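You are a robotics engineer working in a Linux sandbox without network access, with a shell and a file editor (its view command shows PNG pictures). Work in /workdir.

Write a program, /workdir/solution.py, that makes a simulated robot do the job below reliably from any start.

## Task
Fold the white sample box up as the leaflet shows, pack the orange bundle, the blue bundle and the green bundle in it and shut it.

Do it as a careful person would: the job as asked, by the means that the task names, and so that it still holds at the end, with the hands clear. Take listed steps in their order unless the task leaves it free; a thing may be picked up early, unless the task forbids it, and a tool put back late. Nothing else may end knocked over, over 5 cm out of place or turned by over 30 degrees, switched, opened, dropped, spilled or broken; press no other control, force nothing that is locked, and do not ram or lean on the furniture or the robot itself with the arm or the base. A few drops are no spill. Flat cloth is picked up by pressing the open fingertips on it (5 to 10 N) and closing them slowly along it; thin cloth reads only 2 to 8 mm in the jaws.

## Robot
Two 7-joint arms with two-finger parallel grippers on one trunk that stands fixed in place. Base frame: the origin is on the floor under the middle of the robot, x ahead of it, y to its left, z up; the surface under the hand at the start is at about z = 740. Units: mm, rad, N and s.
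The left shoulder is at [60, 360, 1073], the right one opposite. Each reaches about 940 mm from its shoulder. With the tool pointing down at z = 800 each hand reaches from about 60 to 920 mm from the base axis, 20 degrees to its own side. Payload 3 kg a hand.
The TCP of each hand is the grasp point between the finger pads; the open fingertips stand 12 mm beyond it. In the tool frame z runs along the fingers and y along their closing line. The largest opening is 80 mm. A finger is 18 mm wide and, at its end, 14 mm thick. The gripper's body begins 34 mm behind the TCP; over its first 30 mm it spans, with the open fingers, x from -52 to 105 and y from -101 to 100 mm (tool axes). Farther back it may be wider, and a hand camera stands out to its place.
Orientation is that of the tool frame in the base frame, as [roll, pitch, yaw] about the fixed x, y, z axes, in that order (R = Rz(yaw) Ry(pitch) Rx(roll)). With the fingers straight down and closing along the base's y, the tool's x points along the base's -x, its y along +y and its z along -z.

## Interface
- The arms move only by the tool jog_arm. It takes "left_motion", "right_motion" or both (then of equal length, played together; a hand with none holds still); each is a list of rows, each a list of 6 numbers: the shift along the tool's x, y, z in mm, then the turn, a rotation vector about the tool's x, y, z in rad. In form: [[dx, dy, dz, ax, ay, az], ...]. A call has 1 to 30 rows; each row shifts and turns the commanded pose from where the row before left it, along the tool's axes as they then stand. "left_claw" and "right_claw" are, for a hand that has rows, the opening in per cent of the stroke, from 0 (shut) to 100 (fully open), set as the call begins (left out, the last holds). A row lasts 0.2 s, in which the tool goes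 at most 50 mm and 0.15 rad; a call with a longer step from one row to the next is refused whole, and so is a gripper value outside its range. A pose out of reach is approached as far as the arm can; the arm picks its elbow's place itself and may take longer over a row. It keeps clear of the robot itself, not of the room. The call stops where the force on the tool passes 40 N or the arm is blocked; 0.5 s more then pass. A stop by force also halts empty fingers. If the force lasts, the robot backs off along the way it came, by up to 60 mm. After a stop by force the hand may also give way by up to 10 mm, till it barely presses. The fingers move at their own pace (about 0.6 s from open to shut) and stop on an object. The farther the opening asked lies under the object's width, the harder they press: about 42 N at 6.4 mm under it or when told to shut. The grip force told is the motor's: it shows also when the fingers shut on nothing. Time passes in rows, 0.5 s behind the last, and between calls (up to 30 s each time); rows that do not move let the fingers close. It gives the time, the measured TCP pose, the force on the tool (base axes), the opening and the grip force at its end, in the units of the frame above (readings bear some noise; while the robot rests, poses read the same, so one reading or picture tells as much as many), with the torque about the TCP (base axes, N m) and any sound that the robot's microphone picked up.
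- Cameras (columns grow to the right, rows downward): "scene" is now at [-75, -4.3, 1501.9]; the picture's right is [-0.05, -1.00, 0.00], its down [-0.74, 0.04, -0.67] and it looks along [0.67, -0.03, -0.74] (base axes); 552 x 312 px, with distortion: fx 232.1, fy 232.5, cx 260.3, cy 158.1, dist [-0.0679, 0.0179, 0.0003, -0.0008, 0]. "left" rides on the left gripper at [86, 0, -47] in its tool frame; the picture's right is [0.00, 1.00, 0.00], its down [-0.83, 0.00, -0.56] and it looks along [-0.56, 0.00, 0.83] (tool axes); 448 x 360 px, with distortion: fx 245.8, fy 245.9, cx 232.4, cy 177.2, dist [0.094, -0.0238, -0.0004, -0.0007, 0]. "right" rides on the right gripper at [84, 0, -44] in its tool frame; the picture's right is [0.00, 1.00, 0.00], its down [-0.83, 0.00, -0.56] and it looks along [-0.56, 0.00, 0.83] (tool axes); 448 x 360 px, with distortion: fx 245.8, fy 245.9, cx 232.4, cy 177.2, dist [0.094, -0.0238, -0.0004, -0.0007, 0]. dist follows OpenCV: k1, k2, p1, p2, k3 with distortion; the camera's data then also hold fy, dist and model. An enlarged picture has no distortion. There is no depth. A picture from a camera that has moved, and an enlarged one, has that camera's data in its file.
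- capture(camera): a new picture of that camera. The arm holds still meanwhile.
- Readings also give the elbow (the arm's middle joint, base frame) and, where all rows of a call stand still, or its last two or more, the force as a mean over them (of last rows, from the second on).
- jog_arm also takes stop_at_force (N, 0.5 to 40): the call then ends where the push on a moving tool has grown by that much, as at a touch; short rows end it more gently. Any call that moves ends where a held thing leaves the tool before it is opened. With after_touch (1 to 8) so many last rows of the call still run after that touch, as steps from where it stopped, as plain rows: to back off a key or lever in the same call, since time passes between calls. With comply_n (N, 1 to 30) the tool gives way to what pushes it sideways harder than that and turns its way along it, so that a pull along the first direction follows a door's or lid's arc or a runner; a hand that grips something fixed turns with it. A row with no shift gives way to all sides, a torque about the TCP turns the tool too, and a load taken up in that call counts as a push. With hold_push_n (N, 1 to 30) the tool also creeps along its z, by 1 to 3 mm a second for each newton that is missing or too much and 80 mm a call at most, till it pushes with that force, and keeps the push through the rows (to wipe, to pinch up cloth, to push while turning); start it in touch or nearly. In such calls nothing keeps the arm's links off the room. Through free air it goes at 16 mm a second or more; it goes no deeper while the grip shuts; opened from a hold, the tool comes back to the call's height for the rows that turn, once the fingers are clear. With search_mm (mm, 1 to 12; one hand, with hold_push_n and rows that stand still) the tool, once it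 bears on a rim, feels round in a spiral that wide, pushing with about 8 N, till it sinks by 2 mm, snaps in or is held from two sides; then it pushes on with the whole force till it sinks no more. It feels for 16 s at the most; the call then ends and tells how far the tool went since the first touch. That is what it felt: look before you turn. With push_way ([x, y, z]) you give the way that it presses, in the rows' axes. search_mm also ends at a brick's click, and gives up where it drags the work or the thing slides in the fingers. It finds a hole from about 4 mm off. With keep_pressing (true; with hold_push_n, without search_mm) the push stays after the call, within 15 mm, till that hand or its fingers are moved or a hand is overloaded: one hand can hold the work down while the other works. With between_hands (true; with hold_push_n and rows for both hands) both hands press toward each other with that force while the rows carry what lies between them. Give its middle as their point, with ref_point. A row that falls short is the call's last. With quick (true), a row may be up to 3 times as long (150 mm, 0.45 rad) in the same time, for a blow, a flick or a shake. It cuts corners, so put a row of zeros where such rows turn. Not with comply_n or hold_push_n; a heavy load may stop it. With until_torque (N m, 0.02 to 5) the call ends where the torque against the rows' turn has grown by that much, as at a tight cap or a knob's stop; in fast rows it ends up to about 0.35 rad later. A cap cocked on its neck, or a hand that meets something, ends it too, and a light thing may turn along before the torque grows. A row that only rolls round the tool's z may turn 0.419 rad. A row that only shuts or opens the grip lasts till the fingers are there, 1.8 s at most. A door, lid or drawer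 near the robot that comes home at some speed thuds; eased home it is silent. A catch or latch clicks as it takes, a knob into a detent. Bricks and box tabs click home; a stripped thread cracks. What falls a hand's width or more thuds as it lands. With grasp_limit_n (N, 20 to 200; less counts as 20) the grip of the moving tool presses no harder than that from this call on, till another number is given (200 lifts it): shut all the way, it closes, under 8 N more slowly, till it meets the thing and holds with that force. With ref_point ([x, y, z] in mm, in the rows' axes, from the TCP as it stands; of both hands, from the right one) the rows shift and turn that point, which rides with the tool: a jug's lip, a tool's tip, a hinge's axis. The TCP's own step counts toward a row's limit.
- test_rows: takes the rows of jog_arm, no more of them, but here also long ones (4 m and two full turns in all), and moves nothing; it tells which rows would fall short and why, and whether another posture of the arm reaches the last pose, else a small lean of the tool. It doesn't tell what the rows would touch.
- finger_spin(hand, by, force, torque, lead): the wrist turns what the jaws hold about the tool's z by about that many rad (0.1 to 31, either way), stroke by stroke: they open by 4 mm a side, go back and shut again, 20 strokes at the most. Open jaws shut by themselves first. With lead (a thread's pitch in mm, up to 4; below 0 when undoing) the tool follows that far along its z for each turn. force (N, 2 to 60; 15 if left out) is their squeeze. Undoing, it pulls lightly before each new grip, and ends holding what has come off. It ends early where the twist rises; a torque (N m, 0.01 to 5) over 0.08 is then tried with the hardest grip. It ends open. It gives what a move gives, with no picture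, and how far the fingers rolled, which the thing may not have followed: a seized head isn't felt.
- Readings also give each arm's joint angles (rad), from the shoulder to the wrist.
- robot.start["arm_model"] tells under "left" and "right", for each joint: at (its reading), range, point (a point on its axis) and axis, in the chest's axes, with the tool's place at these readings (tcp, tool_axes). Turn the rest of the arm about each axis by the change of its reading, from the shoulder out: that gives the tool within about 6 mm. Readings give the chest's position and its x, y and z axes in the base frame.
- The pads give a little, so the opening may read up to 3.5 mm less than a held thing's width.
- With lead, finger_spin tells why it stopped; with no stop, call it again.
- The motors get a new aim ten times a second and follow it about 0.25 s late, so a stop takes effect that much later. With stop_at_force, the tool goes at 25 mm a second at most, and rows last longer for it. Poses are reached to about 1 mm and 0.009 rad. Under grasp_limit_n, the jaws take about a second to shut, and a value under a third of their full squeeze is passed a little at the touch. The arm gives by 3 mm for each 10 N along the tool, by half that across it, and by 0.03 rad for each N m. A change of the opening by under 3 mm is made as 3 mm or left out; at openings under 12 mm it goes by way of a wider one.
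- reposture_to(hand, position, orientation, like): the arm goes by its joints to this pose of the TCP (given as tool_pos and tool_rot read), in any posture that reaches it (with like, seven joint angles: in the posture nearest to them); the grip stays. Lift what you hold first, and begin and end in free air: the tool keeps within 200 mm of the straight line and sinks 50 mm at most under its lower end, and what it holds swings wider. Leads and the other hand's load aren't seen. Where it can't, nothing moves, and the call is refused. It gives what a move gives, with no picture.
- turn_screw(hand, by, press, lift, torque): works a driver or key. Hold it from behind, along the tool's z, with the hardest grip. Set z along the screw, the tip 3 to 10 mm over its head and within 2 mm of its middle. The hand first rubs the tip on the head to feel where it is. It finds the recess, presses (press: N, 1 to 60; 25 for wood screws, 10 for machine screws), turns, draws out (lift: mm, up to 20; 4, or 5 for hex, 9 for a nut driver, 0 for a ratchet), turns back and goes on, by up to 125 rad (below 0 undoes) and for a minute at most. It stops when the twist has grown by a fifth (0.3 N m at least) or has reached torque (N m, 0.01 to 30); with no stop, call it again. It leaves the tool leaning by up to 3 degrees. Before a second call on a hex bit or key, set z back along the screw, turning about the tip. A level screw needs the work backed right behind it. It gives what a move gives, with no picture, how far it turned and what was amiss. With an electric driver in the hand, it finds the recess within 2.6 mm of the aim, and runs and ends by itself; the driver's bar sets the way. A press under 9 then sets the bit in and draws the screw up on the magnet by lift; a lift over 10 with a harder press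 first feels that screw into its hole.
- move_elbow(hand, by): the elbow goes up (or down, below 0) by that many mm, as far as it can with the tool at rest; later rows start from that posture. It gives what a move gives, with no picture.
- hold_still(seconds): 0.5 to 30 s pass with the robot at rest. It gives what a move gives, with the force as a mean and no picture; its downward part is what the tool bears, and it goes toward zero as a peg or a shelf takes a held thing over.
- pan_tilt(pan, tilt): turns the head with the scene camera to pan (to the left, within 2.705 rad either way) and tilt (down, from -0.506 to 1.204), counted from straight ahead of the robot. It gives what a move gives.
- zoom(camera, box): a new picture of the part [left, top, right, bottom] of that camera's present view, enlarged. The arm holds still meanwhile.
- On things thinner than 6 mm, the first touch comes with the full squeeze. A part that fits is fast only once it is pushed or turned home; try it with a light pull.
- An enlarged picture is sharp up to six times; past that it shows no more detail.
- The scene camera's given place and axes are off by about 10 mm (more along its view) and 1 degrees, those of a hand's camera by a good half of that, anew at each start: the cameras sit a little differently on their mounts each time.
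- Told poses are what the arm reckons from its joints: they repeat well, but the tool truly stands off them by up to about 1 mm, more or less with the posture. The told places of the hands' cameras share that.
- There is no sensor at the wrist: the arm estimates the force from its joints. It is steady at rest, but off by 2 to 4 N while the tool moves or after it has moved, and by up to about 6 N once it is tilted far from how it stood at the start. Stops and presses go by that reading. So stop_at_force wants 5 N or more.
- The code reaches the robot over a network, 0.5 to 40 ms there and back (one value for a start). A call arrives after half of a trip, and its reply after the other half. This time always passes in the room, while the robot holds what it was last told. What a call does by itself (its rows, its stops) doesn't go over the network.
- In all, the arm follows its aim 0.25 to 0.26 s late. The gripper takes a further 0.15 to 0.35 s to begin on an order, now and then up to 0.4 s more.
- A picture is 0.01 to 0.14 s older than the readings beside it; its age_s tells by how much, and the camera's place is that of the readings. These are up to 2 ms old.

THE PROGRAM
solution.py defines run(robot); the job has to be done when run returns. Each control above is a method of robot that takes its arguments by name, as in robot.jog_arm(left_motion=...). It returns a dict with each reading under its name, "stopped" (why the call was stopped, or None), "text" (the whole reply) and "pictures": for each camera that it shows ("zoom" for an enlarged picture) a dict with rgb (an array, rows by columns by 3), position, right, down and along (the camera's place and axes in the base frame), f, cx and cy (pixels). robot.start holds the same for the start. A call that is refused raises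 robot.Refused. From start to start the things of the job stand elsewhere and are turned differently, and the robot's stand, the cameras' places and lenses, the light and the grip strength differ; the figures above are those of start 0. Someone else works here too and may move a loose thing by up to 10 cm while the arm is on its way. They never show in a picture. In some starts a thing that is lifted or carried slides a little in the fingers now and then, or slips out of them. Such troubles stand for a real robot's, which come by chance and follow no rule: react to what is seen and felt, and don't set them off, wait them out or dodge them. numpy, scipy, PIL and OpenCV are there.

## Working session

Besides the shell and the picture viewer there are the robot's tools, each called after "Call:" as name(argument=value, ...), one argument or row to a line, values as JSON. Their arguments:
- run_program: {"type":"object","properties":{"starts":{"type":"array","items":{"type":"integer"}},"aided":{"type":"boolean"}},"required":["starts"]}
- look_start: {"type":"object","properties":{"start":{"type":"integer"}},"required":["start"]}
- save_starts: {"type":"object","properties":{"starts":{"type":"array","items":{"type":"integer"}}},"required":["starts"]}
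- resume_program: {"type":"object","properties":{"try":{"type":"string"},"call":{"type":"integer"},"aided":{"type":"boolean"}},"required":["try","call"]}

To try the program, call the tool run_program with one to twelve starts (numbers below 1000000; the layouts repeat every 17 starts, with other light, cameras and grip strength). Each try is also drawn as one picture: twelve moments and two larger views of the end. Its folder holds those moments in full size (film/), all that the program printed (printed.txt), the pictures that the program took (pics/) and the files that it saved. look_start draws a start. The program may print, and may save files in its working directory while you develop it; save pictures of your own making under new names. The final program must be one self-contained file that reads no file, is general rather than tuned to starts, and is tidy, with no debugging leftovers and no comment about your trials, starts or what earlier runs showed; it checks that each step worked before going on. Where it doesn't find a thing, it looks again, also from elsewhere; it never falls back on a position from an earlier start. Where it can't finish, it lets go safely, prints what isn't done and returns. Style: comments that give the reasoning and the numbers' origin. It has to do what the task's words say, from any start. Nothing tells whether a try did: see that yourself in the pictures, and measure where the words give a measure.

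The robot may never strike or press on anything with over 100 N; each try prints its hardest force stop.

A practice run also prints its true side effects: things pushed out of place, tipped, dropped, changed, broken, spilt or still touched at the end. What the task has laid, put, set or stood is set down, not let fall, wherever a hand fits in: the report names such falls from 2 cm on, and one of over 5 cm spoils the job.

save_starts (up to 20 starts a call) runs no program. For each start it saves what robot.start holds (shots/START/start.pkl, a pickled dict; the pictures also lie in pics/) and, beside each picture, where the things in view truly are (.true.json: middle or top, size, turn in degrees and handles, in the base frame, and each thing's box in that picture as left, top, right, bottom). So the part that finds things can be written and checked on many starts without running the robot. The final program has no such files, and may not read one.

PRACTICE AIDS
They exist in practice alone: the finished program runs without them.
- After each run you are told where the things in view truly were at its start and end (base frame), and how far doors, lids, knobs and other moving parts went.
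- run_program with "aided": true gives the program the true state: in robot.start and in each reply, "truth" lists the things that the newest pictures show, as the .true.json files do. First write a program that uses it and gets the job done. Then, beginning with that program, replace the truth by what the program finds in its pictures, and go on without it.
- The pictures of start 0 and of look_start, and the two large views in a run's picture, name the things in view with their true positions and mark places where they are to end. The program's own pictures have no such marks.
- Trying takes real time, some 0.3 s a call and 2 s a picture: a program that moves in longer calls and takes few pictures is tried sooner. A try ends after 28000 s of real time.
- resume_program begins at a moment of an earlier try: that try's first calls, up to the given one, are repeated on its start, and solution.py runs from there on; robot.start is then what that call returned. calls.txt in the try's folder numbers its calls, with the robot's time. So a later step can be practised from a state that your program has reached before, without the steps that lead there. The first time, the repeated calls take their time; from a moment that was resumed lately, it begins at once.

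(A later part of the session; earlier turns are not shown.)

Call:
run_program(
  starts=[1031,1032,1033,1034,1035,1036,1037,1038,1039,1040,1041,1042],
  aided=false,
)

```text
start 1031: the program ran to its end; ended at 633 s after 404 calls; force stops 0; side effects: none; picture: runs/084_start1031/film.png
truly, at the start (base frame, mm): white sample box middle [585.0, -101.0, 741.0], turned -97.0 degrees; orange bundle middle [681.0, 113.0, 748.0], turned 3.0 degrees; white sample box inside top [587.0, -101.0, 743.0], turned -97.0 degrees; blue bundle middle [565.0, -352.0, 748.0], turned 10.0 degrees; green bundle middle [667.0, 214.0, 748.0], turned -2.0 degrees; white sample box left front ear middle [517.0, 62.0, 741.0], turned to -0.0 degrees (shut 90.0, open 0.0); white sample box left side middle [604.0, 51.0, 741.0], turned to 0.0 degrees (shut 90.0, open 0.0); black thumb nut middle [600.0, 308.0, 747.0], turned -90.0 degrees; white sample box right front ear middle [480.0, -242.0, 741.0], turned to -0.0 degrees (shut 90.0, open 0.0); white sample box right side middle [567.0, -253.0, 741.0], turned to 0.0 degrees (shut 90.0, open 0.0); black thumb nut middle [670.0, 308.0, 747.0], turned -90.0 degrees; white sample box left back ear middle [691.0, 41.0, 741.0], turned to 0.0 degrees (shut 90.0, open 0.0); white sample box right back ear middle [654.0, -263.0, 741.0], turned to 0.0 degrees (shut 90.0, open 0.0); wire staple middle [550.0, -455.0, 757.0], turned -90.0 degrees; white sample box front wall middle [498.0, -90.0, 741.0], turned to -0.0 degrees (shut 90.0, open 0.0); white sample box wall top middle [468.0, -86.0, 741.0], turned to -0.0 degrees (shut 90.0, open 0.0)
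truly, at the end (base frame, mm): white sample box middle [526.0, -40.0, 741.0], turned -87.0 degrees; orange bundle middle [529.0, -39.0, 751.0], turned -87.0 degrees; white sample box inside top [528.0, -40.0, 743.0], turned -87.0 degrees; blue bundle middle [530.0, -39.0, 767.0], turned 93.0 degrees; green bundle middle [530.0, -39.0, 783.0], turned -87.0 degrees; wire staple middle [550.0, -455.0, 757.0], turned -90.0 degrees; scrap tray middle [490.0, 410.0, 752.0], turned -90.0 degrees; wire staple middle [595.0, -455.0, 757.0], turned -90.0 degrees; wire staple middle [640.0, -455.0, 757.0], turned -90.0 degrees; black thumb nut middle [600.0, 308.0, 747.0], turned -90.0 degrees; clamp bar middle [670.0, 365.0, 744.0], turned 0.0 degrees; long squeegee middle [663.0, 540.0, 768.0], turned -90.0 degrees; black thumb nut middle [670.0, 308.0, 747.0], turned -90.0 degrees; notched rail middle [520.0, -655.0, 753.0], turned -90.0 degrees; white sample box right lid wing middle [536.0, -160.0, 776.0], turned to 95.2 degrees (shut 90.0, open 0.0); white sample box right side middle [532.0, -166.0, 768.0], turned to 90.2 degrees (shut 90.0, open 0.0)
truly, parts that move: white sample box left front ear turns from 90 (shut) to 0 (open) degrees: -0 at the start, -65.6 to 147.6 on the way, 89.6 at the end; white sample box left side turns from 90 (shut) to 0 (open) degrees: 0 at the start, 0 to 156.9 on the way, 90.2 at the end; white sample box right front ear turns from 90 (shut) to 0 (open) degrees: -0 at the start, -56.9 to 148.2 on the way, 89.6 at the end; white sample box right side turns from 90 (shut) to 0 (open) degrees: 0 at the start, 0 to 154.3 on the way, 90.2 at the end; white sample box left back ear turns from 90 (shut) to 0 (open) degrees: 0 at the start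, -65.5 to 147.9 on the way, 89.5 at the end; white sample box right back ear turns from 90 (shut) to 0 (open) degrees: 0 at the start, -56.8 to 148.3 on the way, 89.5 at the end; white sample box front wall turns from 90 (shut) to 0 (open) degrees: -0 at the start, -0 to 90.7 on the way, 89.5 at the end; white sample box wall top turns from 90 (shut) to 0 (open) degrees: -0 at the start, -0 to 98.7 on the way, 87 at the end
The box is folded, packed and shut.

start 1032: the program ran to its end; ended at 634 s after 407 calls; force stops 0; side effects: none; picture: runs/084_start1032/film.png
truly, at the start (base frame, mm): white sample box middle [590.0, 47.0, 741.0], turned -95.0 degrees; orange bundle middle [677.0, 273.0, 748.0], turned -2.0 degrees; white sample box inside top [592.0, 47.0, 743.0], turned -95.0 degrees; blue bundle middle [630.0, -202.0, 748.0], turned -171.0 degrees; green bundle middle [700.0, 357.0, 748.0], turned -1.0 degrees; white sample box right back ear middle [665.0, -112.0, 741.0], turned to 0.0 degrees (shut 90.0, open 0.0); wire staple middle [645.0, -305.0, 757.0], turned -90.0 degrees; wire staple middle [690.0, -305.0, 757.0], turned -90.0 degrees; wire staple middle [600.0, -305.0, 757.0], turned -90.0 degrees; white sample box right side middle [578.0, -105.0, 741.0], turned to 0.0 degrees (shut 90.0, open 0.0); white sample box right lid wing middle [753.0, -108.0, 741.0], turned to 0.0 degrees (shut 90.0, open 0.0); white sample box right front ear middle [491.0, -98.0, 741.0], turned to -0.0 degrees (shut 90.0, open 0.0); white sample box back wall middle [678.0, 40.0, 741.0], turned to -0.0 degrees (shut 90.0, open 0.0); white sample box left front ear middle [516.0, 207.0, 741.0], turned to -0.0 degrees (shut 90.0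, open 0.0); white sample box lid middle [761.0, 33.0, 741.0], turned to -0.0 degrees (shut 90.0, open 0.0); white sample box left side middle [603.0, 200.0, 741.0], turned to 0.0 degrees (shut 90.0, open 0.0)
truly, at the end (base frame, mm): white sample box middle [524.0, 41.0, 741.0], turned -91.0 degrees; orange bundle middle [527.0, 42.0, 751.0], turned -91.0 degrees; white sample box inside top [525.0, 41.0, 743.0], turned -91.0 degrees; blue bundle middle [526.0, 40.0, 767.0], turned -91.0 degrees; notched rail middle [570.0, -505.0, 753.0], turned -90.0 degrees; wire staple middle [600.0, -305.0, 757.0], turned -90.0 degrees; scrap tray middle [540.0, 560.0, 752.0], turned -90.0 degrees; black thumb nut middle [650.0, 458.0, 747.0], turned -90.0 degrees; wire staple middle [645.0, -305.0, 757.0], turned -90.0 degrees; wire staple middle [690.0, -305.0, 757.0], turned -90.0 degrees; white sample box left side middle [525.0, 167.0, 768.0], turned to 90.6 degrees (shut 90.0, open 0.0); white sample box left lid wing middle [529.0, 161.0, 776.0], turned to 96.2 degrees (shut 90.0, open 0.0); clamp bar middle [720.0, 515.0, 744.0], turned 0.0 degrees; white sample box left front ear middle [466.0, 139.0, 768.0], turned to 89.6 degrees (shut 90.0, open 0.0); white sample box left back ear middle [583.0, 137.0, 768.0], turned to 89.5 degrees (shut 90.0, open 0.0); white sample box right side middle [522.0, -85.0, 768.0], turned to 90.0 degrees (shut 90.0, open 0.0)
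truly, parts that move: white sample box right back ear turns from 90 (shut) to 0 (open) degrees: 0 at the start, -55.7 to 148.5 on the way, 89.5 at the end; white sample box right side turns from 90 (shut) to 0 (open) degrees: 0 at the start, 0 to 153.9 on the way, 90 at the end; white sample box right lid wing turns from 90 (shut) to 0 (open) degrees: 0 at the start, 0 to 163.7 on the way, 96.7 at the end; white sample box right front ear turns from 90 (shut) to 0 (open) degrees: -0 at the start, -55.7 to 146.7 on the way, 89.6 at the end; white sample box back wall turns from 90 (shut) to 0 (open) degrees: -0 at the start, -0.1 to 90.5 on the way, 87.6 at the end; white sample box left front ear turns from 90 (shut) to 0 (open) degrees: -0 at the start, -58.8 to 147.8 on the way, 89.6 at the end; white sample box lid turns from 90 (shut) to 0 (open) degrees: -0 at the start, -0 to 92 on the way, 92 at the end; white sample box left side turns from 90 (shut) to 0 (open) degrees: 0 at the start, 0 to 154.8 on the way, 90.6 at the end
The box is folded, packed and shut.

start 1033: the program ran to its end; ended at 647 s after 412 calls; force stops 0; side effects: none; picture: runs/084_start1033/film.png
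truly, at the start (base frame, mm): white sample box middle [607.0, 37.0, 741.0], turned -95.0 degrees; orange bundle middle [793.0, 286.0, 748.0], turned -1.0 degrees; white sample box inside top [609.0, 37.0, 743.0], turned -95.0 degrees; blue bundle middle [622.0, -198.0, 748.0], turned 7.0 degrees; green bundle middle [679.0, 354.0, 748.0], turned 0.0 degrees; wire staple middle [600.0, -305.0, 757.0], turned -90.0 degrees; white sample box right side middle [593.0, -115.0, 741.0], turned to 0.0 degrees (shut 90.0, open 0.0); white sample box right front ear middle [506.0, -107.0, 741.0], turned to -0.0 degrees (shut 90.0, open 0.0); wire staple middle [645.0, -305.0, 757.0], turned -90.0 degrees; white sample box right back ear middle [680.0, -123.0, 741.0], turned to 0.0 degrees (shut 90.0, open 0.0); wire staple middle [690.0, -305.0, 757.0], turned -90.0 degrees; scrap tray middle [540.0, 560.0, 752.0], turned -90.0 degrees; new rubber middle [534.0, 825.0, 744.0], turned -90.0 degrees; white sample box right lid wing middle [768.0, -120.0, 741.0], turned to 0.0 degrees (shut 90.0, open 0.0); white sample box front wall middle [519.0, 45.0, 741.0], turned to -0.0 degrees (shut 90.0, open 0.0); white sample box wall top middle [490.0, 48.0, 741.0], turned to -0.0 degrees (shut 90.0, open 0.0)
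truly, at the end (base frame, mm): white sample box middle [525.0, 45.0, 741.0], turned -91.0 degrees; orange bundle middle [528.0, 45.0, 751.0], turned -91.0 degrees; white sample box inside top [527.0, 45.0, 743.0], turned -91.0 degrees; blue bundle middle [527.0, 45.0, 767.0], turned 89.0 degrees; notched rail middle [570.0, -505.0, 753.0], turned -90.0 degrees; wire staple middle [600.0, -305.0, 757.0], turned -90.0 degrees; scrap tray middle [540.0, 560.0, 752.0], turned -90.0 degrees; black thumb nut middle [650.0, 458.0, 747.0], turned -90.0 degrees; wire staple middle [645.0, -305.0, 757.0], turned -90.0 degrees; wire staple middle [690.0, -305.0, 757.0], turned -90.0 degrees; black thumb nut middle [720.0, 458.0, 747.0], turned -90.0 degrees; white sample box left lid wing middle [532.0, 166.0, 776.0], turned to 94.0 degrees (shut 90.0, open 0.0); white sample box left side middle [528.0, 171.0, 768.0], turned to 90.0 degrees (shut 90.0, open 0.0); clamp bar middle [720.0, 515.0, 744.0], turned 0.0 degrees; white sample box left back ear middle [586.0, 141.0, 768.0], turned to 89.5 degrees (shut 90.0, open 0.0); white sample box right side middle [522.0, -82.0, 768.0], turned to 89.4 degrees (shut 90.0, open 0.0)
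truly, parts that move: white sample box right side turns from 90 (shut) to 0 (open) degrees: 0 at the start, 0 to 156.8 on the way, 89.4 at the end; white sample box right front ear turns from 90 (shut) to 0 (open) degrees: -0 at the start, -65.1 to 146.1 on the way, 89.6 at the end; white sample box right back ear turns from 90 (shut) to 0 (open) degrees: 0 at the start, -65.1 to 148.8 on the way, 89.4 at the end; white sample box right lid wing turns from 90 (shut) to 0 (open) degrees: 0 at the start, 0 to 163.6 on the way, 96.5 at the end; white sample box front wall turns from 90 (shut) to 0 (open) degrees: -0 at the start, -0 to 90.6 on the way, 89.6 at the end; white sample box wall top turns from 90 (shut) to 0 (open) degrees: -0 at the start, -0 to 98.7 on the way, 79.7 at the end; white sample box left front ear turns from 90 (shut) to 0 (open) degrees: -0 at the start, -54 to 149.4 on the way, 89.6 at the end; white sample box left side turns from 90 (shut) to 0 (open) degrees: 0 at the start, 0 to 153.4 on the way, 90 at the end
The box is folded, packed and shut.

start 1034: the program ran to its end; ended at 689 s after 435 calls; force stops 0; side effects: none; picture: runs/084_start1034/film.png
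truly, at the start (base frame, mm): white sample box middle [584.0, -86.0, 741.0], turned -84.0 degrees; orange bundle middle [545.0, 133.0, 748.0], turned 0.0 degrees; white sample box inside top [586.0, -86.0, 743.0], turned -84.0 degrees; blue bundle middle [591.0, -361.0, 748.0], turned 179.0 degrees; green bundle middle [574.0, 207.0, 748.0], turned 4.0 degrees; white sample box right side middle [601.0, -238.0, 741.0], turned to 0.0 degrees (shut 90.0, open 0.0); white sample box right back ear middle [688.0, -228.0, 741.0], turned to 0.0 degrees (shut 90.0, open 0.0); white sample box right front ear middle [514.0, -248.0, 741.0], turned to -0.0 degrees (shut 90.0, open 0.0); wire staple middle [640.0, -455.0, 757.0], turned -90.0 degrees; white sample box right lid wing middle [773.0, -207.0, 741.0], turned to 0.0 degrees (shut 90.0, open 0.0); wire staple middle [595.0, -455.0, 757.0], turned -90.0 degrees; wire staple middle [550.0, -455.0, 757.0], turned -90.0 degrees; white sample box back wall middle [672.0, -76.0, 741.0], turned to -0.0 degrees (shut 90.0, open 0.0); white sample box front wall middle [496.0, -96.0, 741.0], turned to -0.0 degrees (shut 90.0, open 0.0); black thumb nut middle [670.0, 308.0, 747.0], turned -90.0 degrees; black thumb nut middle [600.0, 308.0, 747.0], turned -90.0 degrees
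truly, at the end (base frame, mm): white sample box middle [527.0, -39.0, 741.0], turned -86.0 degrees; orange bundle middle [532.0, -39.0, 751.0], turned -87.0 degrees; white sample box inside top [528.0, -39.0, 743.0], turned -86.0 degrees; blue bundle middle [528.0, -40.0, 767.0], turned -87.0 degrees; green bundle middle [529.0, -39.0, 783.0], turned -87.0 degrees; wire staple middle [550.0, -455.0, 757.0], turned -90.0 degrees; scrap tray middle [490.0, 410.0, 752.0], turned -90.0 degrees; wire staple middle [595.0, -455.0, 757.0], turned -90.0 degrees; wire staple middle [640.0, -455.0, 757.0], turned -90.0 degrees; black thumb nut middle [600.0, 308.0, 747.0], turned -90.0 degrees; clamp bar middle [670.0, 365.0, 744.0], turned 0.0 degrees; long squeegee middle [663.0, 540.0, 768.0], turned -90.0 degrees; black thumb nut middle [670.0, 308.0, 747.0], turned -90.0 degrees; notched rail middle [520.0, -655.0, 753.0], turned -90.0 degrees; white sample box right lid wing middle [538.0, -159.0, 776.0], turned to 95.1 degrees (shut 90.0, open 0.0); white sample box right side middle [534.0, -165.0, 768.0], turned to 90.6 degrees (shut 90.0, open 0.0)
truly, parts that move: white sample box right side turns from 90 (shut) to 0 (open) degrees: 0 at the start, 0 to 154.8 on the way, 90.6 at the end; white sample box right back ear turns from 90 (shut) to 0 (open) degrees: 0 at the start, -58.6 to 148.8 on the way, 89.5 at the end; white sample box right front ear turns from 90 (shut) to 0 (open) degrees: -0 at the start, -58.6 to 146.9 on the way, 89.6 at the end; white sample box right lid wing turns from 90 (shut) to 0 (open) degrees: 0 at the start, 0 to 161.6 on the way, 95.1 at the end; white sample box back wall turns from 90 (shut) to 0 (open) degrees: -0 at the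 start, -0.2 to 90.5 on the way, 87.6 at the end; white sample box front wall turns from 90 (shut) to 0 (open) degrees: -0 at the start, -0 to 90.7 on the way, 89.5 at the end; white sample box left lid wing turns from 90 (shut) to 0 (open) degrees: 0 at the start, 0 to 163.6 on the way, 96.6 at the end; white sample box left back ear turns from 90 (shut) to 0 (open) degrees: 0 at the start, -60.4 to 148.8 on the way, 89.5 at the end
The box is folded, packed and shut.

start 1035: the program ran to its end; ended at 660 s after 410 calls; force stops 0; side effects: none; picture: runs/084_start1035/film.png
truly, at the start (base frame, mm): white sample box middle [591.0, -148.0, 741.0], turned -83.0 degrees; orange bundle middle [624.0, 118.0, 748.0], turned 5.0 degrees; white sample box inside top [593.0, -148.0, 743.0], turned -83.0 degrees; blue bundle middle [582.0, -364.0, 748.0], turned -2.0 degrees; green bundle middle [611.0, 210.0, 748.0], turned -1.0 degrees; white sample box right front ear middle [523.0, -311.0, 741.0], turned to -0.0 degrees (shut 90.0, open 0.0); black thumb nut middle [600.0, 308.0, 747.0], turned -90.0 degrees; white sample box right side middle [610.0, -300.0, 741.0], turned to 0.0 degrees (shut 90.0, open 0.0); white sample box left front ear middle [486.0, -7.0, 741.0], turned to -0.0 degrees (shut 90.0, open 0.0); white sample box left side middle [573.0, 4.0, 741.0], turned to 0.0 degrees (shut 90.0, open 0.0); white sample box front wall middle [504.0, -159.0, 741.0], turned to -0.0 degrees (shut 90.0, open 0.0); white sample box wall top middle [474.0, -163.0, 741.0], turned to -0.0 degrees (shut 90.0, open 0.0); white sample box inner wall middle [445.0, -166.0, 741.0], turned to -0.0 degrees (shut 90.0, open 0.0); wire staple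 middle [550.0, -455.0, 757.0], turned -90.0 degrees; black thumb nut middle [670.0, 308.0, 747.0], turned -90.0 degrees; white sample box left back ear middle [660.0, 14.0, 741.0], turned to 0.0 degrees (shut 90.0, open 0.0)
truly, at the end (base frame, mm): white sample box middle [527.0, -41.0, 741.0], turned -88.0 degrees; orange bundle middle [530.0, -41.0, 751.0], turned -89.0 degrees; white sample box inside top [529.0, -41.0, 743.0], turned -88.0 degrees; blue bundle middle [531.0, -42.0, 767.0], turned 92.0 degrees; green bundle middle [531.0, -42.0, 783.0], turned -89.0 degrees; wire staple middle [550.0, -455.0, 757.0], turned -90.0 degrees; scrap tray middle [490.0, 410.0, 752.0], turned -90.0 degrees; wire staple middle [595.0, -455.0, 757.0], turned -90.0 degrees; wire staple middle [640.0, -455.0, 757.0], turned -90.0 degrees; black thumb nut middle [600.0, 308.0, 747.0], turned -90.0 degrees; clamp bar middle [670.0, 365.0, 744.0], turned 0.0 degrees; long squeegee middle [663.0, 540.0, 768.0], turned -90.0 degrees; black thumb nut middle [670.0, 308.0, 747.0], turned -90.0 degrees; notched rail middle [520.0, -655.0, 753.0], turned -90.0 degrees; white sample box right side middle [531.0, -168.0, 768.0], turned to 90.3 degrees (shut 90.0, open 0.0); white sample box right lid wing middle [534.0, -161.0, 776.0], turned to 96.7 degrees (shut 90.0, open 0.0)
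truly, parts that move: white sample box right front ear turns from 90 (shut) to 0 (open) degrees: -0 at the start, -58.8 to 148.1 on the way, 89.6 at the end; white sample box right side turns from 90 (shut) to 0 (open) degrees: 0 at the start, 0 to 154.8 on the way, 90.3 at the end; white sample box left front ear turns from 90 (shut) to 0 (open) degrees: -0 at the start, -57 to 148.6 on the way, 89.6 at the end; white sample box left side turns from 90 (shut) to 0 (open) degrees: 0 at the start, 0 to 154.3 on the way, 89.9 at the end; white sample box front wall turns from 90 (shut) to 0 (open) degrees: -0 at the start, -0 to 90.7 on the way, 89.5 at the end; white sample box wall top turns from 90 (shut) to 0 (open) degrees: -0 at the start, -0 to 98.8 on the way, 80.7 at the end; white sample box inner wall turns from 90 (shut) to 0 (open) degrees: -0 at the start, -0 to 110.6 on the way, 98.4 at the end; white sample box left back ear turns from 90 (shut) to 0 (open) degrees: 0 at the start, -56.9 to 148.2 on the way, 89.5 at the end
The box is folded, packed and shut.

start 1036: the program ran to its end; ended at 684 s after 440 calls; force stops 0; side effects: none; picture: runs/084_start1036/film.png
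truly, at the start (base frame, mm): white sample box middle [604.0, -26.0, 741.0], turned -87.0 degrees; orange bundle middle [708.0, 249.0, 748.0], turned 4.0 degrees; white sample box inside top [606.0, -26.0, 743.0], turned -87.0 degrees; blue bundle middle [695.0, -241.0, 748.0], turned 177.0 degrees; green bundle middle [599.0, 324.0, 748.0], turned -4.0 degrees; black thumb nut middle [650.0, 408.0, 747.0], turned -90.0 degrees; white sample box left side middle [596.0, 127.0, 741.0], turned to 0.0 degrees (shut 90.0, open 0.0); white sample box left back ear middle [683.0, 132.0, 741.0], turned to 0.0 degrees (shut 90.0, open 0.0); black thumb nut middle [720.0, 408.0, 747.0], turned -90.0 degrees; wire staple middle [600.0, -355.0, 757.0], turned -90.0 degrees; white sample box left front ear middle [508.0, 122.0, 741.0], turned to -0.0 degrees (shut 90.0, open 0.0); wire staple middle [645.0, -355.0, 757.0], turned -90.0 degrees; white sample box left lid wing middle [770.0, 125.0, 741.0], turned to 0.0 degrees (shut 90.0, open 0.0); black thumb nut middle [790.0, 408.0, 747.0], turned -90.0 degrees; white sample box right front ear middle [526.0, -183.0, 741.0], turned to -0.0 degrees (shut 90.0, open 0.0); white sample box right side middle [613.0, -179.0, 741.0], turned to 0.0 degrees (shut 90.0, open 0.0)
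truly, at the end (base frame, mm): white sample box middle [523.0, 5.0, 741.0], turned -92.0 degrees; orange bundle middle [526.0, 5.0, 751.0], turned -92.0 degrees; white sample box inside top [525.0, 5.0, 743.0], turned -92.0 degrees; blue bundle middle [527.0, 4.0, 767.0], turned -91.0 degrees; wire staple middle [600.0, -355.0, 757.0], turned -90.0 degrees; scrap tray middle [540.0, 510.0, 752.0], turned -90.0 degrees; wire staple middle [645.0, -355.0, 757.0], turned -90.0 degrees; notched rail middle [570.0, -555.0, 753.0], turned -90.0 degrees; black thumb nut middle [650.0, 408.0, 747.0], turned -90.0 degrees; wire staple middle [690.0, -355.0, 757.0], turned -90.0 degrees; clamp bar middle [720.0, 465.0, 744.0], turned 0.0 degrees; white sample box left side middle [527.0, 131.0, 768.0], turned to 90.4 degrees (shut 90.0, open 0.0); white sample box left lid wing middle [531.0, 124.0, 775.0], turned to 97.2 degrees (shut 90.0, open 0.0); white sample box right side middle [519.0, -121.0, 768.0], turned to 90.6 degrees (shut 90.0, open 0.0); white sample box right lid wing middle [524.0, -116.0, 775.0], turned to 92.6 degrees (shut 90.0, open 0.0); white sample box left front ear middle [467.0, 103.0, 768.0], turned to 89.6 degrees (shut 90.0, open 0.0)
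truly, parts that move: white sample box left side turns from 90 (shut) to 0 (open) degrees: 0 at the start, 0 to 156.2 on the way, 90.4 at the end; white sample box left back ear turns from 90 (shut) to 0 (open) degrees: 0 at the start, -63.3 to 148.3 on the way, 89.5 at the end; white sample box left front ear turns from 90 (shut) to 0 (open) degrees: -0 at the start, -63.3 to 147.6 on the way, 89.6 at the end; white sample box left lid wing turns from 90 (shut) to 0 (open) degrees: 0 at the start, 0 to 165.8 on the way, 97.2 at the end; white sample box right front ear turns from 90 (shut) to 0 (open) degrees: -0 at the start, -53.9 to 147.1 on the way, 89.6 at the end; white sample box right side turns from 90 (shut) to 0 (open) degrees: 0 at the start, 0 to 153.4 on the way, 90.6 at the end; white sample box lid turns from 90 (shut) to 0 (open) degrees: -0 at the start, -0 to 92.7 on the way, 92.7 at the end; white sample box back wall turns from 90 (shut) to 0 (open) degrees: -0 at the start, -0.1 to 90.5 on the way, 87.6 at the end
The box is folded, packed and shut.

start 1037: the program ran to its end; ended at 623 s after 399 calls; force stops 0; side effects: none; picture: runs/084_start1037/film.png
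truly, at the start (base frame, mm): white sample box middle [571.0, -52.0, 741.0], turned -90.0 degrees; orange bundle middle [721.0, 168.0, 748.0], turned 3.0 degrees; white sample box inside top [573.0, -52.0, 743.0], turned -90.0 degrees; blue bundle middle [613.0, -315.0, 748.0], turned 14.0 degrees; green bundle middle [671.0, 251.0, 748.0], turned 5.0 degrees; white sample box right back ear middle [659.0, -205.0, 741.0], turned to 0.0 degrees (shut 90.0, open 0.0); white sample box right side middle [572.0, -205.0, 741.0], turned to 0.0 degrees (shut 90.0, open 0.0); wire staple middle [600.0, -405.0, 757.0], turned -90.0 degrees; wire staple middle [645.0, -405.0, 757.0], turned -90.0 degrees; wire staple middle [690.0, -405.0, 757.0], turned -90.0 degrees; white sample box right front ear middle [484.0, -205.0, 741.0], turned to -0.0 degrees (shut 90.0, open 0.0); white sample box right lid wing middle [746.0, -193.0, 741.0], turned to 0.0 degrees (shut 90.0, open 0.0); white sample box left side middle [571.0, 101.0, 741.0], turned to 0.0 degrees (shut 90.0, open 0.0); white sample box left back ear middle [658.0, 101.0, 741.0], turned to 0.0 degrees (shut 90.0, open 0.0); black thumb nut middle [650.0, 358.0, 747.0], turned -90.0 degrees; white sample box left front ear middle [483.0, 101.0, 741.0], turned to -0.0 degrees (shut 90.0, open 0.0)
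truly, at the end (base frame, mm): white sample box middle [521.0, -58.0, 741.0], turned -87.0 degrees; orange bundle middle [523.0, -58.0, 751.0], turned -87.0 degrees; white sample box inside top [523.0, -58.0, 743.0], turned -87.0 degrees; blue bundle middle [524.0, -58.0, 767.0], turned 93.0 degrees; green bundle middle [525.0, -59.0, 783.0], turned -87.0 degrees; wire staple middle [600.0, -405.0, 757.0], turned -90.0 degrees; scrap tray middle [540.0, 460.0, 752.0], turned -90.0 degrees; wire staple middle [645.0, -405.0, 757.0], turned -90.0 degrees; black thumb nut middle [650.0, 358.0, 747.0], turned -90.0 degrees; wire staple middle [690.0, -405.0, 757.0], turned -90.0 degrees; notched rail middle [570.0, -605.0, 753.0], turned -90.0 degrees; white sample box right lid wing middle [532.0, -178.0, 776.0], turned to 95.2 degrees (shut 90.0, open 0.0); white sample box right side middle [528.0, -184.0, 768.0], turned to 90.6 degrees (shut 90.0, open 0.0); clamp bar middle [720.0, 415.0, 744.0], turned 0.0 degrees; white sample box right front ear middle [468.0, -158.0, 768.0], turned to 89.6 degrees (shut 90.0, open 0.0); white sample box right back ear middle [585.0, -152.0, 768.0], turned to 89.5 degrees (shut 90.0, open 0.0)
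truly, parts that move: white sample box right back ear turns from 90 (shut) to 0 (open) degrees: 0 at the start, -59.7 to 150 on the way, 89.5 at the end; white sample box right side turns from 90 (shut) to 0 (open) degrees: 0 at the start, 0 to 155.1 on the way, 90.6 at the end; white sample box right front ear turns from 90 (shut) to 0 (open) degrees: -0 at the start, -59.8 to 147.7 on the way, 89.6 at the end; white sample box right lid wing turns from 90 (shut) to 0 (open) degrees: 0 at the start, 0 to 161.9 on the way, 95.2 at the end; white sample box left side turns from 90 (shut) to 0 (open) degrees: 0 at the start, 0 to 154.9 on the way, 90 at the end; white sample box left back ear turns from 90 (shut) to 0 (open) degrees: 0 at the start, -59 to 148.6 on the way, 89.5 at the end; white sample box left front ear turns from 90 (shut) to 0 (open) degrees: -0 at the start, -59 to 146.3 on the way, 89.6 at the end; white sample box left lid wing turns from 90 (shut) to 0 (open) degrees: 0 at the start, 0 to 164.6 on the way, 97.1 at the end
The box is folded, packed and shut.

start 1038: the program ran to its end; ended at 201 s after 137 calls; force stops 0; side effects: none; picture: runs/084_start1038/film.png
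truly, at the start (base frame, mm): white sample box middle [582.0, -143.0, 741.0], turned -95.0 degrees; orange bundle middle [574.0, 111.0, 748.0], turned 1.0 degrees; white sample box inside top [584.0, -143.0, 743.0], turned -95.0 degrees; blue bundle middle [593.0, -362.0, 748.0], turned -171.0 degrees; green bundle middle [601.0, 189.0, 748.0], turned 3.0 degrees; white sample box right front ear middle [482.0, -288.0, 741.0], turned to -0.0 degrees (shut 90.0, open 0.0); black thumb nut middle [600.0, 308.0, 747.0], turned -90.0 degrees; white sample box right side middle [569.0, -296.0, 741.0], turned to 0.0 degrees (shut 90.0, open 0.0); black thumb nut middle [670.0, 308.0, 747.0], turned -90.0 degrees; white sample box wall top middle [465.0, -133.0, 741.0], turned to -0.0 degrees (shut 90.0, open 0.0); white sample box front wall middle [494.0, -136.0, 741.0], turned to -0.0 degrees (shut 90.0, open 0.0); white sample box inner wall middle [435.0, -131.0, 741.0], turned to -0.0 degrees (shut 90.0, open 0.0); white sample box left side middle [595.0, 10.0, 741.0], turned to 0.0 degrees (shut 90.0, open 0.0); white sample box left front ear middle [508.0, 17.0, 741.0], turned to -0.0 degrees (shut 90.0, open 0.0); wire staple middle [550.0, -455.0, 757.0], turned -90.0 degrees; wire staple middle [595.0, -455.0, 757.0], turned -90.0 degrees
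truly, at the end (base frame, mm): white sample box middle [582.0, -143.0, 741.0], turned -95.0 degrees; orange bundle middle [574.0, 111.0, 748.0], turned 1.0 degrees; white sample box inside top [584.0, -143.0, 743.0], turned -95.0 degrees; blue bundle middle [593.0, -362.0, 748.0], turned -171.0 degrees; green bundle middle [601.0, 189.0, 748.0], turned 3.0 degrees; wire staple middle [550.0, -455.0, 757.0], turned -90.0 degrees; scrap tray middle [490.0, 410.0, 752.0], turned -90.0 degrees; wire staple middle [595.0, -455.0, 757.0], turned -90.0 degrees; wire staple middle [640.0, -455.0, 757.0], turned -90.0 degrees; white sample box right front ear middle [482.0, -288.0, 741.0], turned to -0.0 degrees (shut 90.0, open 0.0); black thumb nut middle [600.0, 308.0, 747.0], turned -90.0 degrees; white sample box right side middle [569.0, -296.0, 741.0], turned to 0.0 degrees (shut 90.0, open 0.0); clamp bar middle [670.0, 365.0, 744.0], turned 0.0 degrees; long squeegee middle [663.0, 540.0, 768.0], turned -90.0 degrees; black thumb nut middle [670.0, 308.0, 747.0], turned -90.0 degrees; white sample box right back ear middle [657.0, -303.0, 741.0], turned to 0.0 degrees (shut 90.0, open 0.0)
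truly, parts that move: white sample box right front ear turns from 90 (shut) to 0 (open) degrees: -0 at the start, -0 to -0 on the way, -0 at the end; white sample box right side turns from 90 (shut) to 0 (open) degrees: 0 at the start, 0 to 0 on the way, 0 at the end; white sample box wall top turns from 90 (shut) to 0 (open) degrees: -0 at the start, -0 to -0 on the way, -0 at the end; white sample box front wall turns from 90 (shut) to 0 (open) degrees: -0 at the start, -0 to -0 on the way, -0 at the end; white sample box inner wall turns from 90 (shut) to 0 (open) degrees: -0 at the start, -0 to -0 on the way, -0 at the end; white sample box left side turns from 90 (shut) to 0 (open) degrees: 0 at the start, 0 to 0 on the way, 0 at the end; white sample box left front ear turns from 90 (shut) to 0 (open) degrees: -0 at the start, -0 to -0 on the way, -0 at the end; white sample box right back ear turns from 90 (shut) to 0 (open) degrees: 0 at the start, 0 to 0 on the way, 0 at the end
While trying to fold a side up: the box is not to be seen
Stopped: the box is not to be seen. Not done: fold the sides up; fold the ears in; fold and lock the front wall; fold the lid's wings and tuck; pack the bundles; shut the lid.

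start 1039: the program ran to its end; ended at 747 s after 459 calls; force stops 0; side effects: none; picture: runs/084_start1039/film.png
truly, at the start (base frame, mm): white sample box middle [660.0, -161.0, 741.0], turned 92.0 degrees; orange bundle middle [646.0, 133.0, 748.0], turned -4.0 degrees; white sample box inside top [659.0, -161.0, 743.0], turned 92.0 degrees; blue bundle middle [666.0, -374.0, 748.0], turned -5.0 degrees; green bundle middle [581.0, 208.0, 748.0], turned 0.0 degrees; white sample box left lid wing middle [490.0, -307.0, 741.0], turned to 0.0 degrees (shut 90.0, open 0.0); white sample box right back ear middle [568.0, -11.0, 741.0], turned to 0.0 degrees (shut 90.0, open 0.0); wire staple middle [550.0, -455.0, 757.0], turned -90.0 degrees; white sample box right lid wing middle [482.0, -25.0, 741.0], turned to 0.0 degrees (shut 90.0, open 0.0); white sample box left back ear middle [577.0, -317.0, 741.0], turned to 0.0 degrees (shut 90.0, open 0.0); wire staple middle [595.0, -455.0, 757.0], turned -90.0 degrees; black thumb nut middle [600.0, 308.0, 747.0], turned -90.0 degrees; wire staple middle [640.0, -455.0, 757.0], turned -90.0 degrees; white sample box right side middle [656.0, -8.0, 741.0], turned to 0.0 degrees (shut 90.0, open 0.0); white sample box left side middle [665.0, -314.0, 741.0], turned to 0.0 degrees (shut 90.0, open 0.0); white sample box lid middle [489.0, -166.0, 741.0], turned to -0.0 degrees (shut 90.0, open 0.0)
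truly, at the end (base frame, mm): white sample box middle [527.0, -41.0, 741.0], turned -88.0 degrees; orange bundle middle [528.0, -41.0, 751.0], turned -88.0 degrees; white sample box inside top [528.0, -41.0, 743.0], turned -88.0 degrees; blue bundle middle [529.0, -41.0, 767.0], turned 91.0 degrees; green bundle middle [530.0, -41.0, 783.0], turned -88.0 degrees; wire staple middle [550.0, -455.0, 757.0], turned -90.0 degrees; scrap tray middle [490.0, 410.0, 752.0], turned -90.0 degrees; wire staple middle [595.0, -455.0, 757.0], turned -90.0 degrees; wire staple middle [640.0, -455.0, 757.0], turned -90.0 degrees; black thumb nut middle [600.0, 308.0, 747.0], turned -90.0 degrees; clamp bar middle [670.0, 365.0, 744.0], turned 0.0 degrees; long squeegee middle [663.0, 540.0, 768.0], turned -90.0 degrees; black thumb nut middle [670.0, 308.0, 747.0], turned -90.0 degrees; notched rail middle [520.0, -655.0, 753.0], turned -90.0 degrees; white sample box right side middle [531.0, -167.0, 768.0], turned to 90.3 degrees (shut 90.0, open 0.0); white sample box right lid wing middle [535.0, -161.0, 776.0], turned to 95.3 degrees (shut 90.0, open 0.0)
truly, parts that move: white sample box left lid wing turns from 90 (shut) to 0 (open) degrees: 0 at the start, 0 to 159.8 on the way, 94.3 at the end; white sample box right back ear turns from 90 (shut) to 0 (open) degrees: 0 at the start, -51.2 to 148.4 on the way, 89.5 at the end; white sample box right lid wing turns from 90 (shut) to 0 (open) degrees: 0 at the start, 0 to 162.3 on the way, 95.3 at the end; white sample box left back ear turns from 90 (shut) to 0 (open) degrees: 0 at the start, -61.2 to 148.7 on the way, 89.5 at the end; white sample box right side turns from 90 (shut) to 0 (open) degrees: 0 at the start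, 0 to 152.6 on the way, 90.3 at the end; white sample box left side turns from 90 (shut) to 0 (open) degrees: 0 at the start, 0 to 155.6 on the way, 90.5 at the end; white sample box lid turns from 90 (shut) to 0 (open) degrees: -0 at the start, -0.1 to 92 on the way, 92 at the end; white sample box right front ear turns from 90 (shut) to 0 (open) degrees: -0 at the start, -51.2 to 145.9 on the way, 89.6 at the end
The box is folded, packed and shut.

start 1040: the program ran to its end; ended at 663 s after 423 calls; force stops 0; side effects: none; picture: runs/084_start1040/film.png
truly, at the start (base frame, mm): white sample box middle [587.0, -117.0, 741.0], turned -90.0 degrees; orange bundle middle [646.0, 127.0, 748.0], turned 2.0 degrees; white sample box inside top [589.0, -117.0, 743.0], turned -90.0 degrees; blue bundle middle [599.0, -349.0, 748.0], turned -161.0 degrees; green bundle middle [756.0, 216.0, 748.0], turned 0.0 degrees; white sample box left front ear middle [499.0, 36.0, 741.0], turned to -0.0 degrees (shut 90.0, open 0.0); white sample box left side middle [587.0, 36.0, 741.0], turned to 0.0 degrees (shut 90.0, open 0.0); black thumb nut middle [650.0, 308.0, 747.0], turned -90.0 degrees; white sample box left back ear middle [675.0, 36.0, 741.0], turned to 0.0 degrees (shut 90.0, open 0.0); white sample box right side middle [587.0, -270.0, 741.0], turned to 0.0 degrees (shut 90.0, open 0.0); white sample box right back ear middle [675.0, -270.0, 741.0], turned to 0.0 degrees (shut 90.0, open 0.0); wire staple middle [600.0, -455.0, 757.0], turned -90.0 degrees; white sample box right front ear middle [500.0, -270.0, 741.0], turned to -0.0 degrees (shut 90.0, open 0.0); wire staple middle [645.0, -455.0, 757.0], turned -90.0 degrees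; black thumb nut middle [720.0, 308.0, 747.0], turned -90.0 degrees; scrap tray middle [540.0, 410.0, 752.0], turned -90.0 degrees
truly, at the end (base frame, mm): white sample box middle [525.0, -40.0, 741.0], turned -87.0 degrees; orange bundle middle [526.0, -39.0, 751.0], turned -87.0 degrees; white sample box inside top [527.0, -40.0, 743.0], turned -87.0 degrees; blue bundle middle [526.0, -40.0, 767.0], turned -87.0 degrees; green bundle middle [527.0, -40.0, 783.0], turned -87.0 degrees; scrap tray middle [540.0, 410.0, 752.0], turned -90.0 degrees; wire staple middle [600.0, -455.0, 757.0], turned -90.0 degrees; wire staple middle [645.0, -455.0, 757.0], turned -90.0 degrees; wire staple middle [690.0, -455.0, 757.0], turned -90.0 degrees; black thumb nut middle [650.0, 308.0, 747.0], turned -90.0 degrees; clamp bar middle [720.0, 365.0, 744.0], turned 0.0 degrees; white sample box right side middle [532.0, -166.0, 768.0], turned to 90.5 degrees (shut 90.0, open 0.0); white sample box right lid wing middle [536.0, -160.0, 776.0], turned to 95.8 degrees (shut 90.0, open 0.0); notched rail middle [570.0, -655.0, 753.0], turned -90.0 degrees; long squeegee middle [713.0, 540.0, 768.0], turned -90.0 degrees; black thumb nut middle [720.0, 308.0, 747.0], turned -90.0 degrees
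truly, parts that move: white sample box left front ear turns from 90 (shut) to 0 (open) degrees: -0 at the start, -59.3 to 146.6 on the way, 89.6 at the end; white sample box left side turns from 90 (shut) to 0 (open) degrees: 0 at the start, 0 to 155 on the way, 90.5 at the end; white sample box left back ear turns from 90 (shut) to 0 (open) degrees: 0 at the start, -59.2 to 148.9 on the way, 89.5 at the end; white sample box right side turns from 90 (shut) to 0 (open) degrees: 0 at the start, 0 to 156.7 on the way, 90.5 at the end; white sample box right back ear turns from 90 (shut) to 0 (open) degrees: 0 at the start, -64.9 to 147.7 on the way, 89.5 at the end; white sample box right front ear turns from 90 (shut) to 0 (open) degrees: -0 at the start, -65 to 145.2 on the way, 89.6 at the end; white sample box left lid wing turns from 90 (shut) to 0 (open) degrees: 0 at the start, 0 to 161.3 on the way, 95.1 at the end; white sample box lid turns from 90 (shut) to 0 (open) degrees: -0 at the start, -0 to 92 on the way, 92 at the end
The box is folded, packed and shut.

start 1041: the program ran to its end; ended at 660 s after 418 calls; force stops 0; side effects: none; picture: runs/084_start1041/film.png
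truly, at the start (base frame, mm): white sample box middle [563.0, -58.0, 741.0], turned -84.0 degrees; orange bundle middle [602.0, 170.0, 748.0], turned 177.0 degrees; white sample box inside top [565.0, -58.0, 743.0], turned -84.0 degrees; blue bundle middle [670.0, -310.0, 748.0], turned 167.0 degrees; green bundle middle [691.0, 268.0, 748.0], turned 175.0 degrees; white sample box left side middle [546.0, 94.0, 741.0], turned to 0.0 degrees (shut 90.0, open 0.0); white sample box left front ear middle [459.0, 85.0, 741.0], turned to -0.0 degrees (shut 90.0, open 0.0); white sample box left back ear middle [633.0, 104.0, 741.0], turned to 0.0 degrees (shut 90.0, open 0.0); black thumb nut middle [600.0, 358.0, 747.0], turned -90.0 degrees; white sample box right side middle [580.0, -210.0, 741.0], turned to 0.0 degrees (shut 90.0, open 0.0); white sample box right back ear middle [667.0, -200.0, 741.0], turned to 0.0 degrees (shut 90.0, open 0.0); black thumb nut middle [670.0, 358.0, 747.0], turned -90.0 degrees; white sample box right front ear middle [493.0, -220.0, 741.0], turned to -0.0 degrees (shut 90.0, open 0.0); white sample box right lid wing middle [752.0, -179.0, 741.0], turned to 0.0 degrees (shut 90.0, open 0.0); white sample box left lid wing middle [721.0, 102.0, 741.0], turned to 0.0 degrees (shut 90.0, open 0.0); scrap tray middle [490.0, 460.0, 752.0], turned -90.0 degrees
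truly, at the end (base frame, mm): white sample box middle [525.0, -53.0, 741.0], turned -87.0 degrees; orange bundle middle [528.0, -54.0, 751.0], turned 93.0 degrees; white sample box inside top [527.0, -53.0, 743.0], turned -87.0 degrees; blue bundle middle [529.0, -53.0, 767.0], turned -87.0 degrees; green bundle middle [529.0, -52.0, 783.0], turned 93.0 degrees; wire staple middle [550.0, -405.0, 757.0], turned -90.0 degrees; scrap tray middle [490.0, 460.0, 752.0], turned -90.0 degrees; wire staple middle [595.0, -405.0, 757.0], turned -90.0 degrees; black thumb nut middle [600.0, 358.0, 747.0], turned -90.0 degrees; wire staple middle [640.0, -405.0, 757.0], turned -90.0 degrees; clamp bar middle [670.0, 415.0, 744.0], turned 0.0 degrees; black thumb nut middle [670.0, 358.0, 747.0], turned -90.0 degrees; notched rail middle [520.0, -605.0, 753.0], turned -90.0 degrees; white sample box right lid wing middle [536.0, -173.0, 776.0], turned to 94.2 degrees (shut 90.0, open 0.0); white sample box right side middle [532.0, -179.0, 768.0], turned to 90.5 degrees (shut 90.0, open 0.0); long squeegee middle [663.0, 590.0, 768.0], turned -90.0 degrees
truly, parts that move: white sample box left side turns from 90 (shut) to 0 (open) degrees: 0 at the start, 0 to 154.8 on the way, 90.6 at the end; white sample box left front ear turns from 90 (shut) to 0 (open) degrees: -0 at the start, -58.9 to 146.5 on the way, 89.6 at the end; white sample box left back ear turns from 90 (shut) to 0 (open) degrees: 0 at the start, -58.8 to 150.2 on the way, 89.5 at the end; white sample box right side turns from 90 (shut) to 0 (open) degrees: 0 at the start, 0 to 154.6 on the way, 90.5 at the end; white sample box right back ear turns from 90 (shut) to 0 (open) degrees: 0 at the start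, -58.1 to 149.2 on the way, 89.5 at the end; white sample box right front ear turns from 90 (shut) to 0 (open) degrees: -0 at the start, -58.2 to 147.8 on the way, 89.6 at the end; white sample box right lid wing turns from 90 (shut) to 0 (open) degrees: 0 at the start, 0 to 160.4 on the way, 94.2 at the end; white sample box left lid wing turns from 90 (shut) to 0 (open) degrees: 0 at the start, 0 to 161.8 on the way, 95.3 at the end
The box is folded, packed and shut.

start 1042: the program ran to its end; ended at 674 s after 423 calls; force stops 0; side effects: none; picture: runs/084_start1042/film.png
truly, at the start (base frame, mm): white sample box middle [582.0, -170.0, 741.0], turned -68.0 degrees; orange bundle middle [711.0, 88.0, 748.0], turned -170.0 degrees; white sample box inside top [583.0, -169.0, 743.0], turned -68.0 degrees; blue bundle middle [679.0, -400.0, 748.0], turned 2.0 degrees; green bundle middle [680.0, 182.0, 748.0], turned 0.0 degrees; white sample box right front ear middle [557.0, -345.0, 741.0], turned to -0.0 degrees (shut 90.0, open 0.0); wire staple middle [600.0, -505.0, 757.0], turned -90.0 degrees; black thumb nut middle [650.0, 258.0, 747.0], turned -90.0 degrees; white sample box left back ear middle [607.0, 4.0, 741.0], turned to 0.0 degrees (shut 90.0, open 0.0); white sample box left lid wing middle [691.0, 25.0, 741.0], turned to 0.0 degrees (shut 90.0, open 0.0); wire staple middle [645.0, -505.0, 757.0], turned -90.0 degrees; white sample box right side middle [638.0, -312.0, 741.0], turned to 0.0 degrees (shut 90.0, open 0.0); black thumb nut middle [720.0, 258.0, 747.0], turned -90.0 degrees; wire staple middle [690.0, -505.0, 757.0], turned -90.0 degrees; white sample box left side middle [525.0, -28.0, 741.0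], turned to 0.0 degrees (shut 90.0, open 0.0); white sample box wall top middle [472.0, -214.0, 741.0], turned to -0.0 degrees (shut 90.0, open 0.0)
truly, at the end (base frame, mm): white sample box middle [528.0, -41.0, 741.0], turned -87.0 degrees; orange bundle middle [531.0, -40.0, 751.0], turned 93.0 degrees; white sample box inside top [530.0, -41.0, 743.0], turned -87.0 degrees; blue bundle middle [532.0, -41.0, 767.0], turned 93.0 degrees; green bundle middle [532.0, -39.0, 783.0], turned -87.0 degrees; scrap tray middle [540.0, 360.0, 752.0], turned -90.0 degrees; wire staple middle [600.0, -505.0, 757.0], turned -90.0 degrees; wire staple middle [645.0, -505.0, 757.0], turned -90.0 degrees; wire staple middle [690.0, -505.0, 757.0], turned -90.0 degrees; new rubber middle [534.0, 625.0, 744.0], turned -90.0 degrees; black thumb nut middle [650.0, 258.0, 747.0], turned -90.0 degrees; long squeegee middle [713.0, 490.0, 768.0], turned -90.0 degrees; white sample box right side middle [534.0, -167.0, 768.0], turned to 90.3 degrees (shut 90.0, open 0.0); white sample box right lid wing middle [538.0, -161.0, 776.0], turned to 95.2 degrees (shut 90.0, open 0.0); clamp bar middle [720.0, 315.0, 744.0], turned 0.0 degrees; white sample box right front ear middle [475.0, -140.0, 768.0], turned to 89.6 degrees (shut 90.0, open 0.0)
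truly, parts that move: white sample box right front ear turns from 90 (shut) to 0 (open) degrees: -0 at the start, -62.5 to 147.5 on the way, 89.6 at the end; white sample box left back ear turns from 90 (shut) to 0 (open) degrees: 0 at the start, -59.4 to 148.4 on the way, 89.5 at the end; white sample box left lid wing turns from 90 (shut) to 0 (open) degrees: 0 at the start, 0 to 160.4 on the way, 94.4 at the end; white sample box right side turns from 90 (shut) to 0 (open) degrees: 0 at the start, 0 to 156 on the way, 90.3 at the end; white sample box left side turns from 90 (shut) to 0 (open) degrees: 0 at the start, 0 to 155 on the way, 90.2 at the end; white sample box wall top turns from 90 (shut) to 0 (open) degrees: -0 at the start, -0 to 98.7 on the way, 81.1 at the end; white sample box inner wall turns from 90 (shut) to 0 (open) degrees: -0 at the start, -0 to 109.1 on the way, 98 at the end; white sample box lid turns from 90 (shut) to 0 (open) degrees: -0 at the start, -0 to 91.9 on the way, 91.9 at the end
The box is folded, packed and shut.
```

```bash
cd /workdir; ls runs/084_start1038 runs/084_start1038/pics | head -120; cat runs/084_start1038/calls.txt | cut -c1-110 | head -70
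```

```text
runs/084_start1038:
calls.txt
film
film.png
pics
printed.txt
solution.py

runs/084_start1038/pics:
000_left.json
000_left.png
000_right.json
000_right.png
000_scene.json
000_scene.png
005_scene.json
005_scene.png
007_left.json
007_left.png
010_left.json
010_left.png
012_left.json
012_left.png
015_left.json
015_left.png
019_right.json
019_right.png
021_right.json
021_right.png
024_right.json
024_right.png
026_right.json
026_right.png
029_zoom.json
029_zoom.png
031_scene.json
031_scene.png
033_left.json
033_left.png
036_left.json
036_left.png
038_left.json
038_left.png
041_left.json
041_left.png
047_right.json
047_right.png
049_right.json
049_right.png
052_right.json
052_right.png
054_right.json
054_right.png
058_zoom.json
058_zoom.png
061_scene.json
061_scene.png
063_left.json
063_left.png
066_left.json
066_left.png
068_left.json
068_left.png
071_left.json
071_left.png
076_right.json
076_right.png
078_right.json
078_right.png
081_right.json
081_right.png
083_right.json
083_right.png
086_zoom.json
086_zoom.png
089_scene.json
089_scene.png
091_left.json
091_left.png
094_left.json
094_left.png
097_left.json
097_left.png
100_left.json
100_left.png
103_right.json
103_right.png
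106_right.json
106_right.png
108_right.json
108_right.png
111_right.json
111_right.png
116_zoom.json
116_zoom.png
117_zoom.json
117_zoom.png
119_zoom.json
119_zoom.png
120_zoom.json
120_zoom.png
123_right.json
123_right.png
125_zoom.json
125_zoom.png
127_zoom.json
127_zoom.png
128_zoom.json
128_zoom.png
131_right.json
131_right.png
133_zoom.json
133_zoom.png
134_zoom.json
134_zoom.png
136_zoom.json
136_zoom.png
137_zoom.json
137_zoom.png
140_left.json
1 3.0 s jog_arm
2 7.5 s reposture_to
3 11.9 s reposture_to
4 11.9 s capture
5 15.9 s jog_arm
6 16.0 s capture
7 18.3 s jog_arm
8 18.3 s capture
9 21.7 s jog_arm
10 21.7 s capture
11 23.5 s jog_arm
12 23.5 s capture
13 27.3 s jog_arm
14 29.4 s jog_arm
15 29.5 s capture
16 31.8 s jog_arm
17 31.8 s capture
18 35.2 s jog_arm
19 35.2 s capture
20 37.6 s jog_arm
21 37.6 s capture
22 41.3 s jog_arm
23 41.3 s zoom
24 44.1 s jog_arm
25 44.1 s capture
26 48.0 s jog_arm
27 48.1 s capture
28 50.4 s jog_arm
29 50.5 s capture
30 53.8 s jog_arm
31 53.8 s capture
32 55.6 s jog_arm
33 55.6 s capture
34 59.3 s jog_arm
35 60.4 s reposture_to
36 62.5 s jog_arm
37 63.6 s jog_arm
38 63.7 s capture
39 66.0 s jog_arm
40 66.0 s capture
41 69.4 s jog_arm
42 69.4 s capture
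43 71.8 s jog_arm
44 71.8 s capture
45 74.7 s jog_arm
46 76.0 s reposture_to
47 76.0 s zoom
48 78.0 s jog_arm
49 79.0 s pan_tilt
50 79.1 s capture
51 83.3 s jog_arm
52 83.3 s capture
53 85.7 s jog_arm
54 85.7 s capture
55 89.0 s jog_arm
56 89.1 s capture
57 90.8 s jog_arm
58 90.9 s capture
59 93.8 s jog_arm
60 95.9 s jog_arm
61 97.1 s jog_arm
62 97.1 s capture
63 99.5 s jog_arm
64 99.5 s capture
65 102.8 s jog_arm
66 102.8 s capture
67 105.2 s jog_arm
68 105.2 s capture
69 108.3 s jog_arm
70 108.3 s zoom
```

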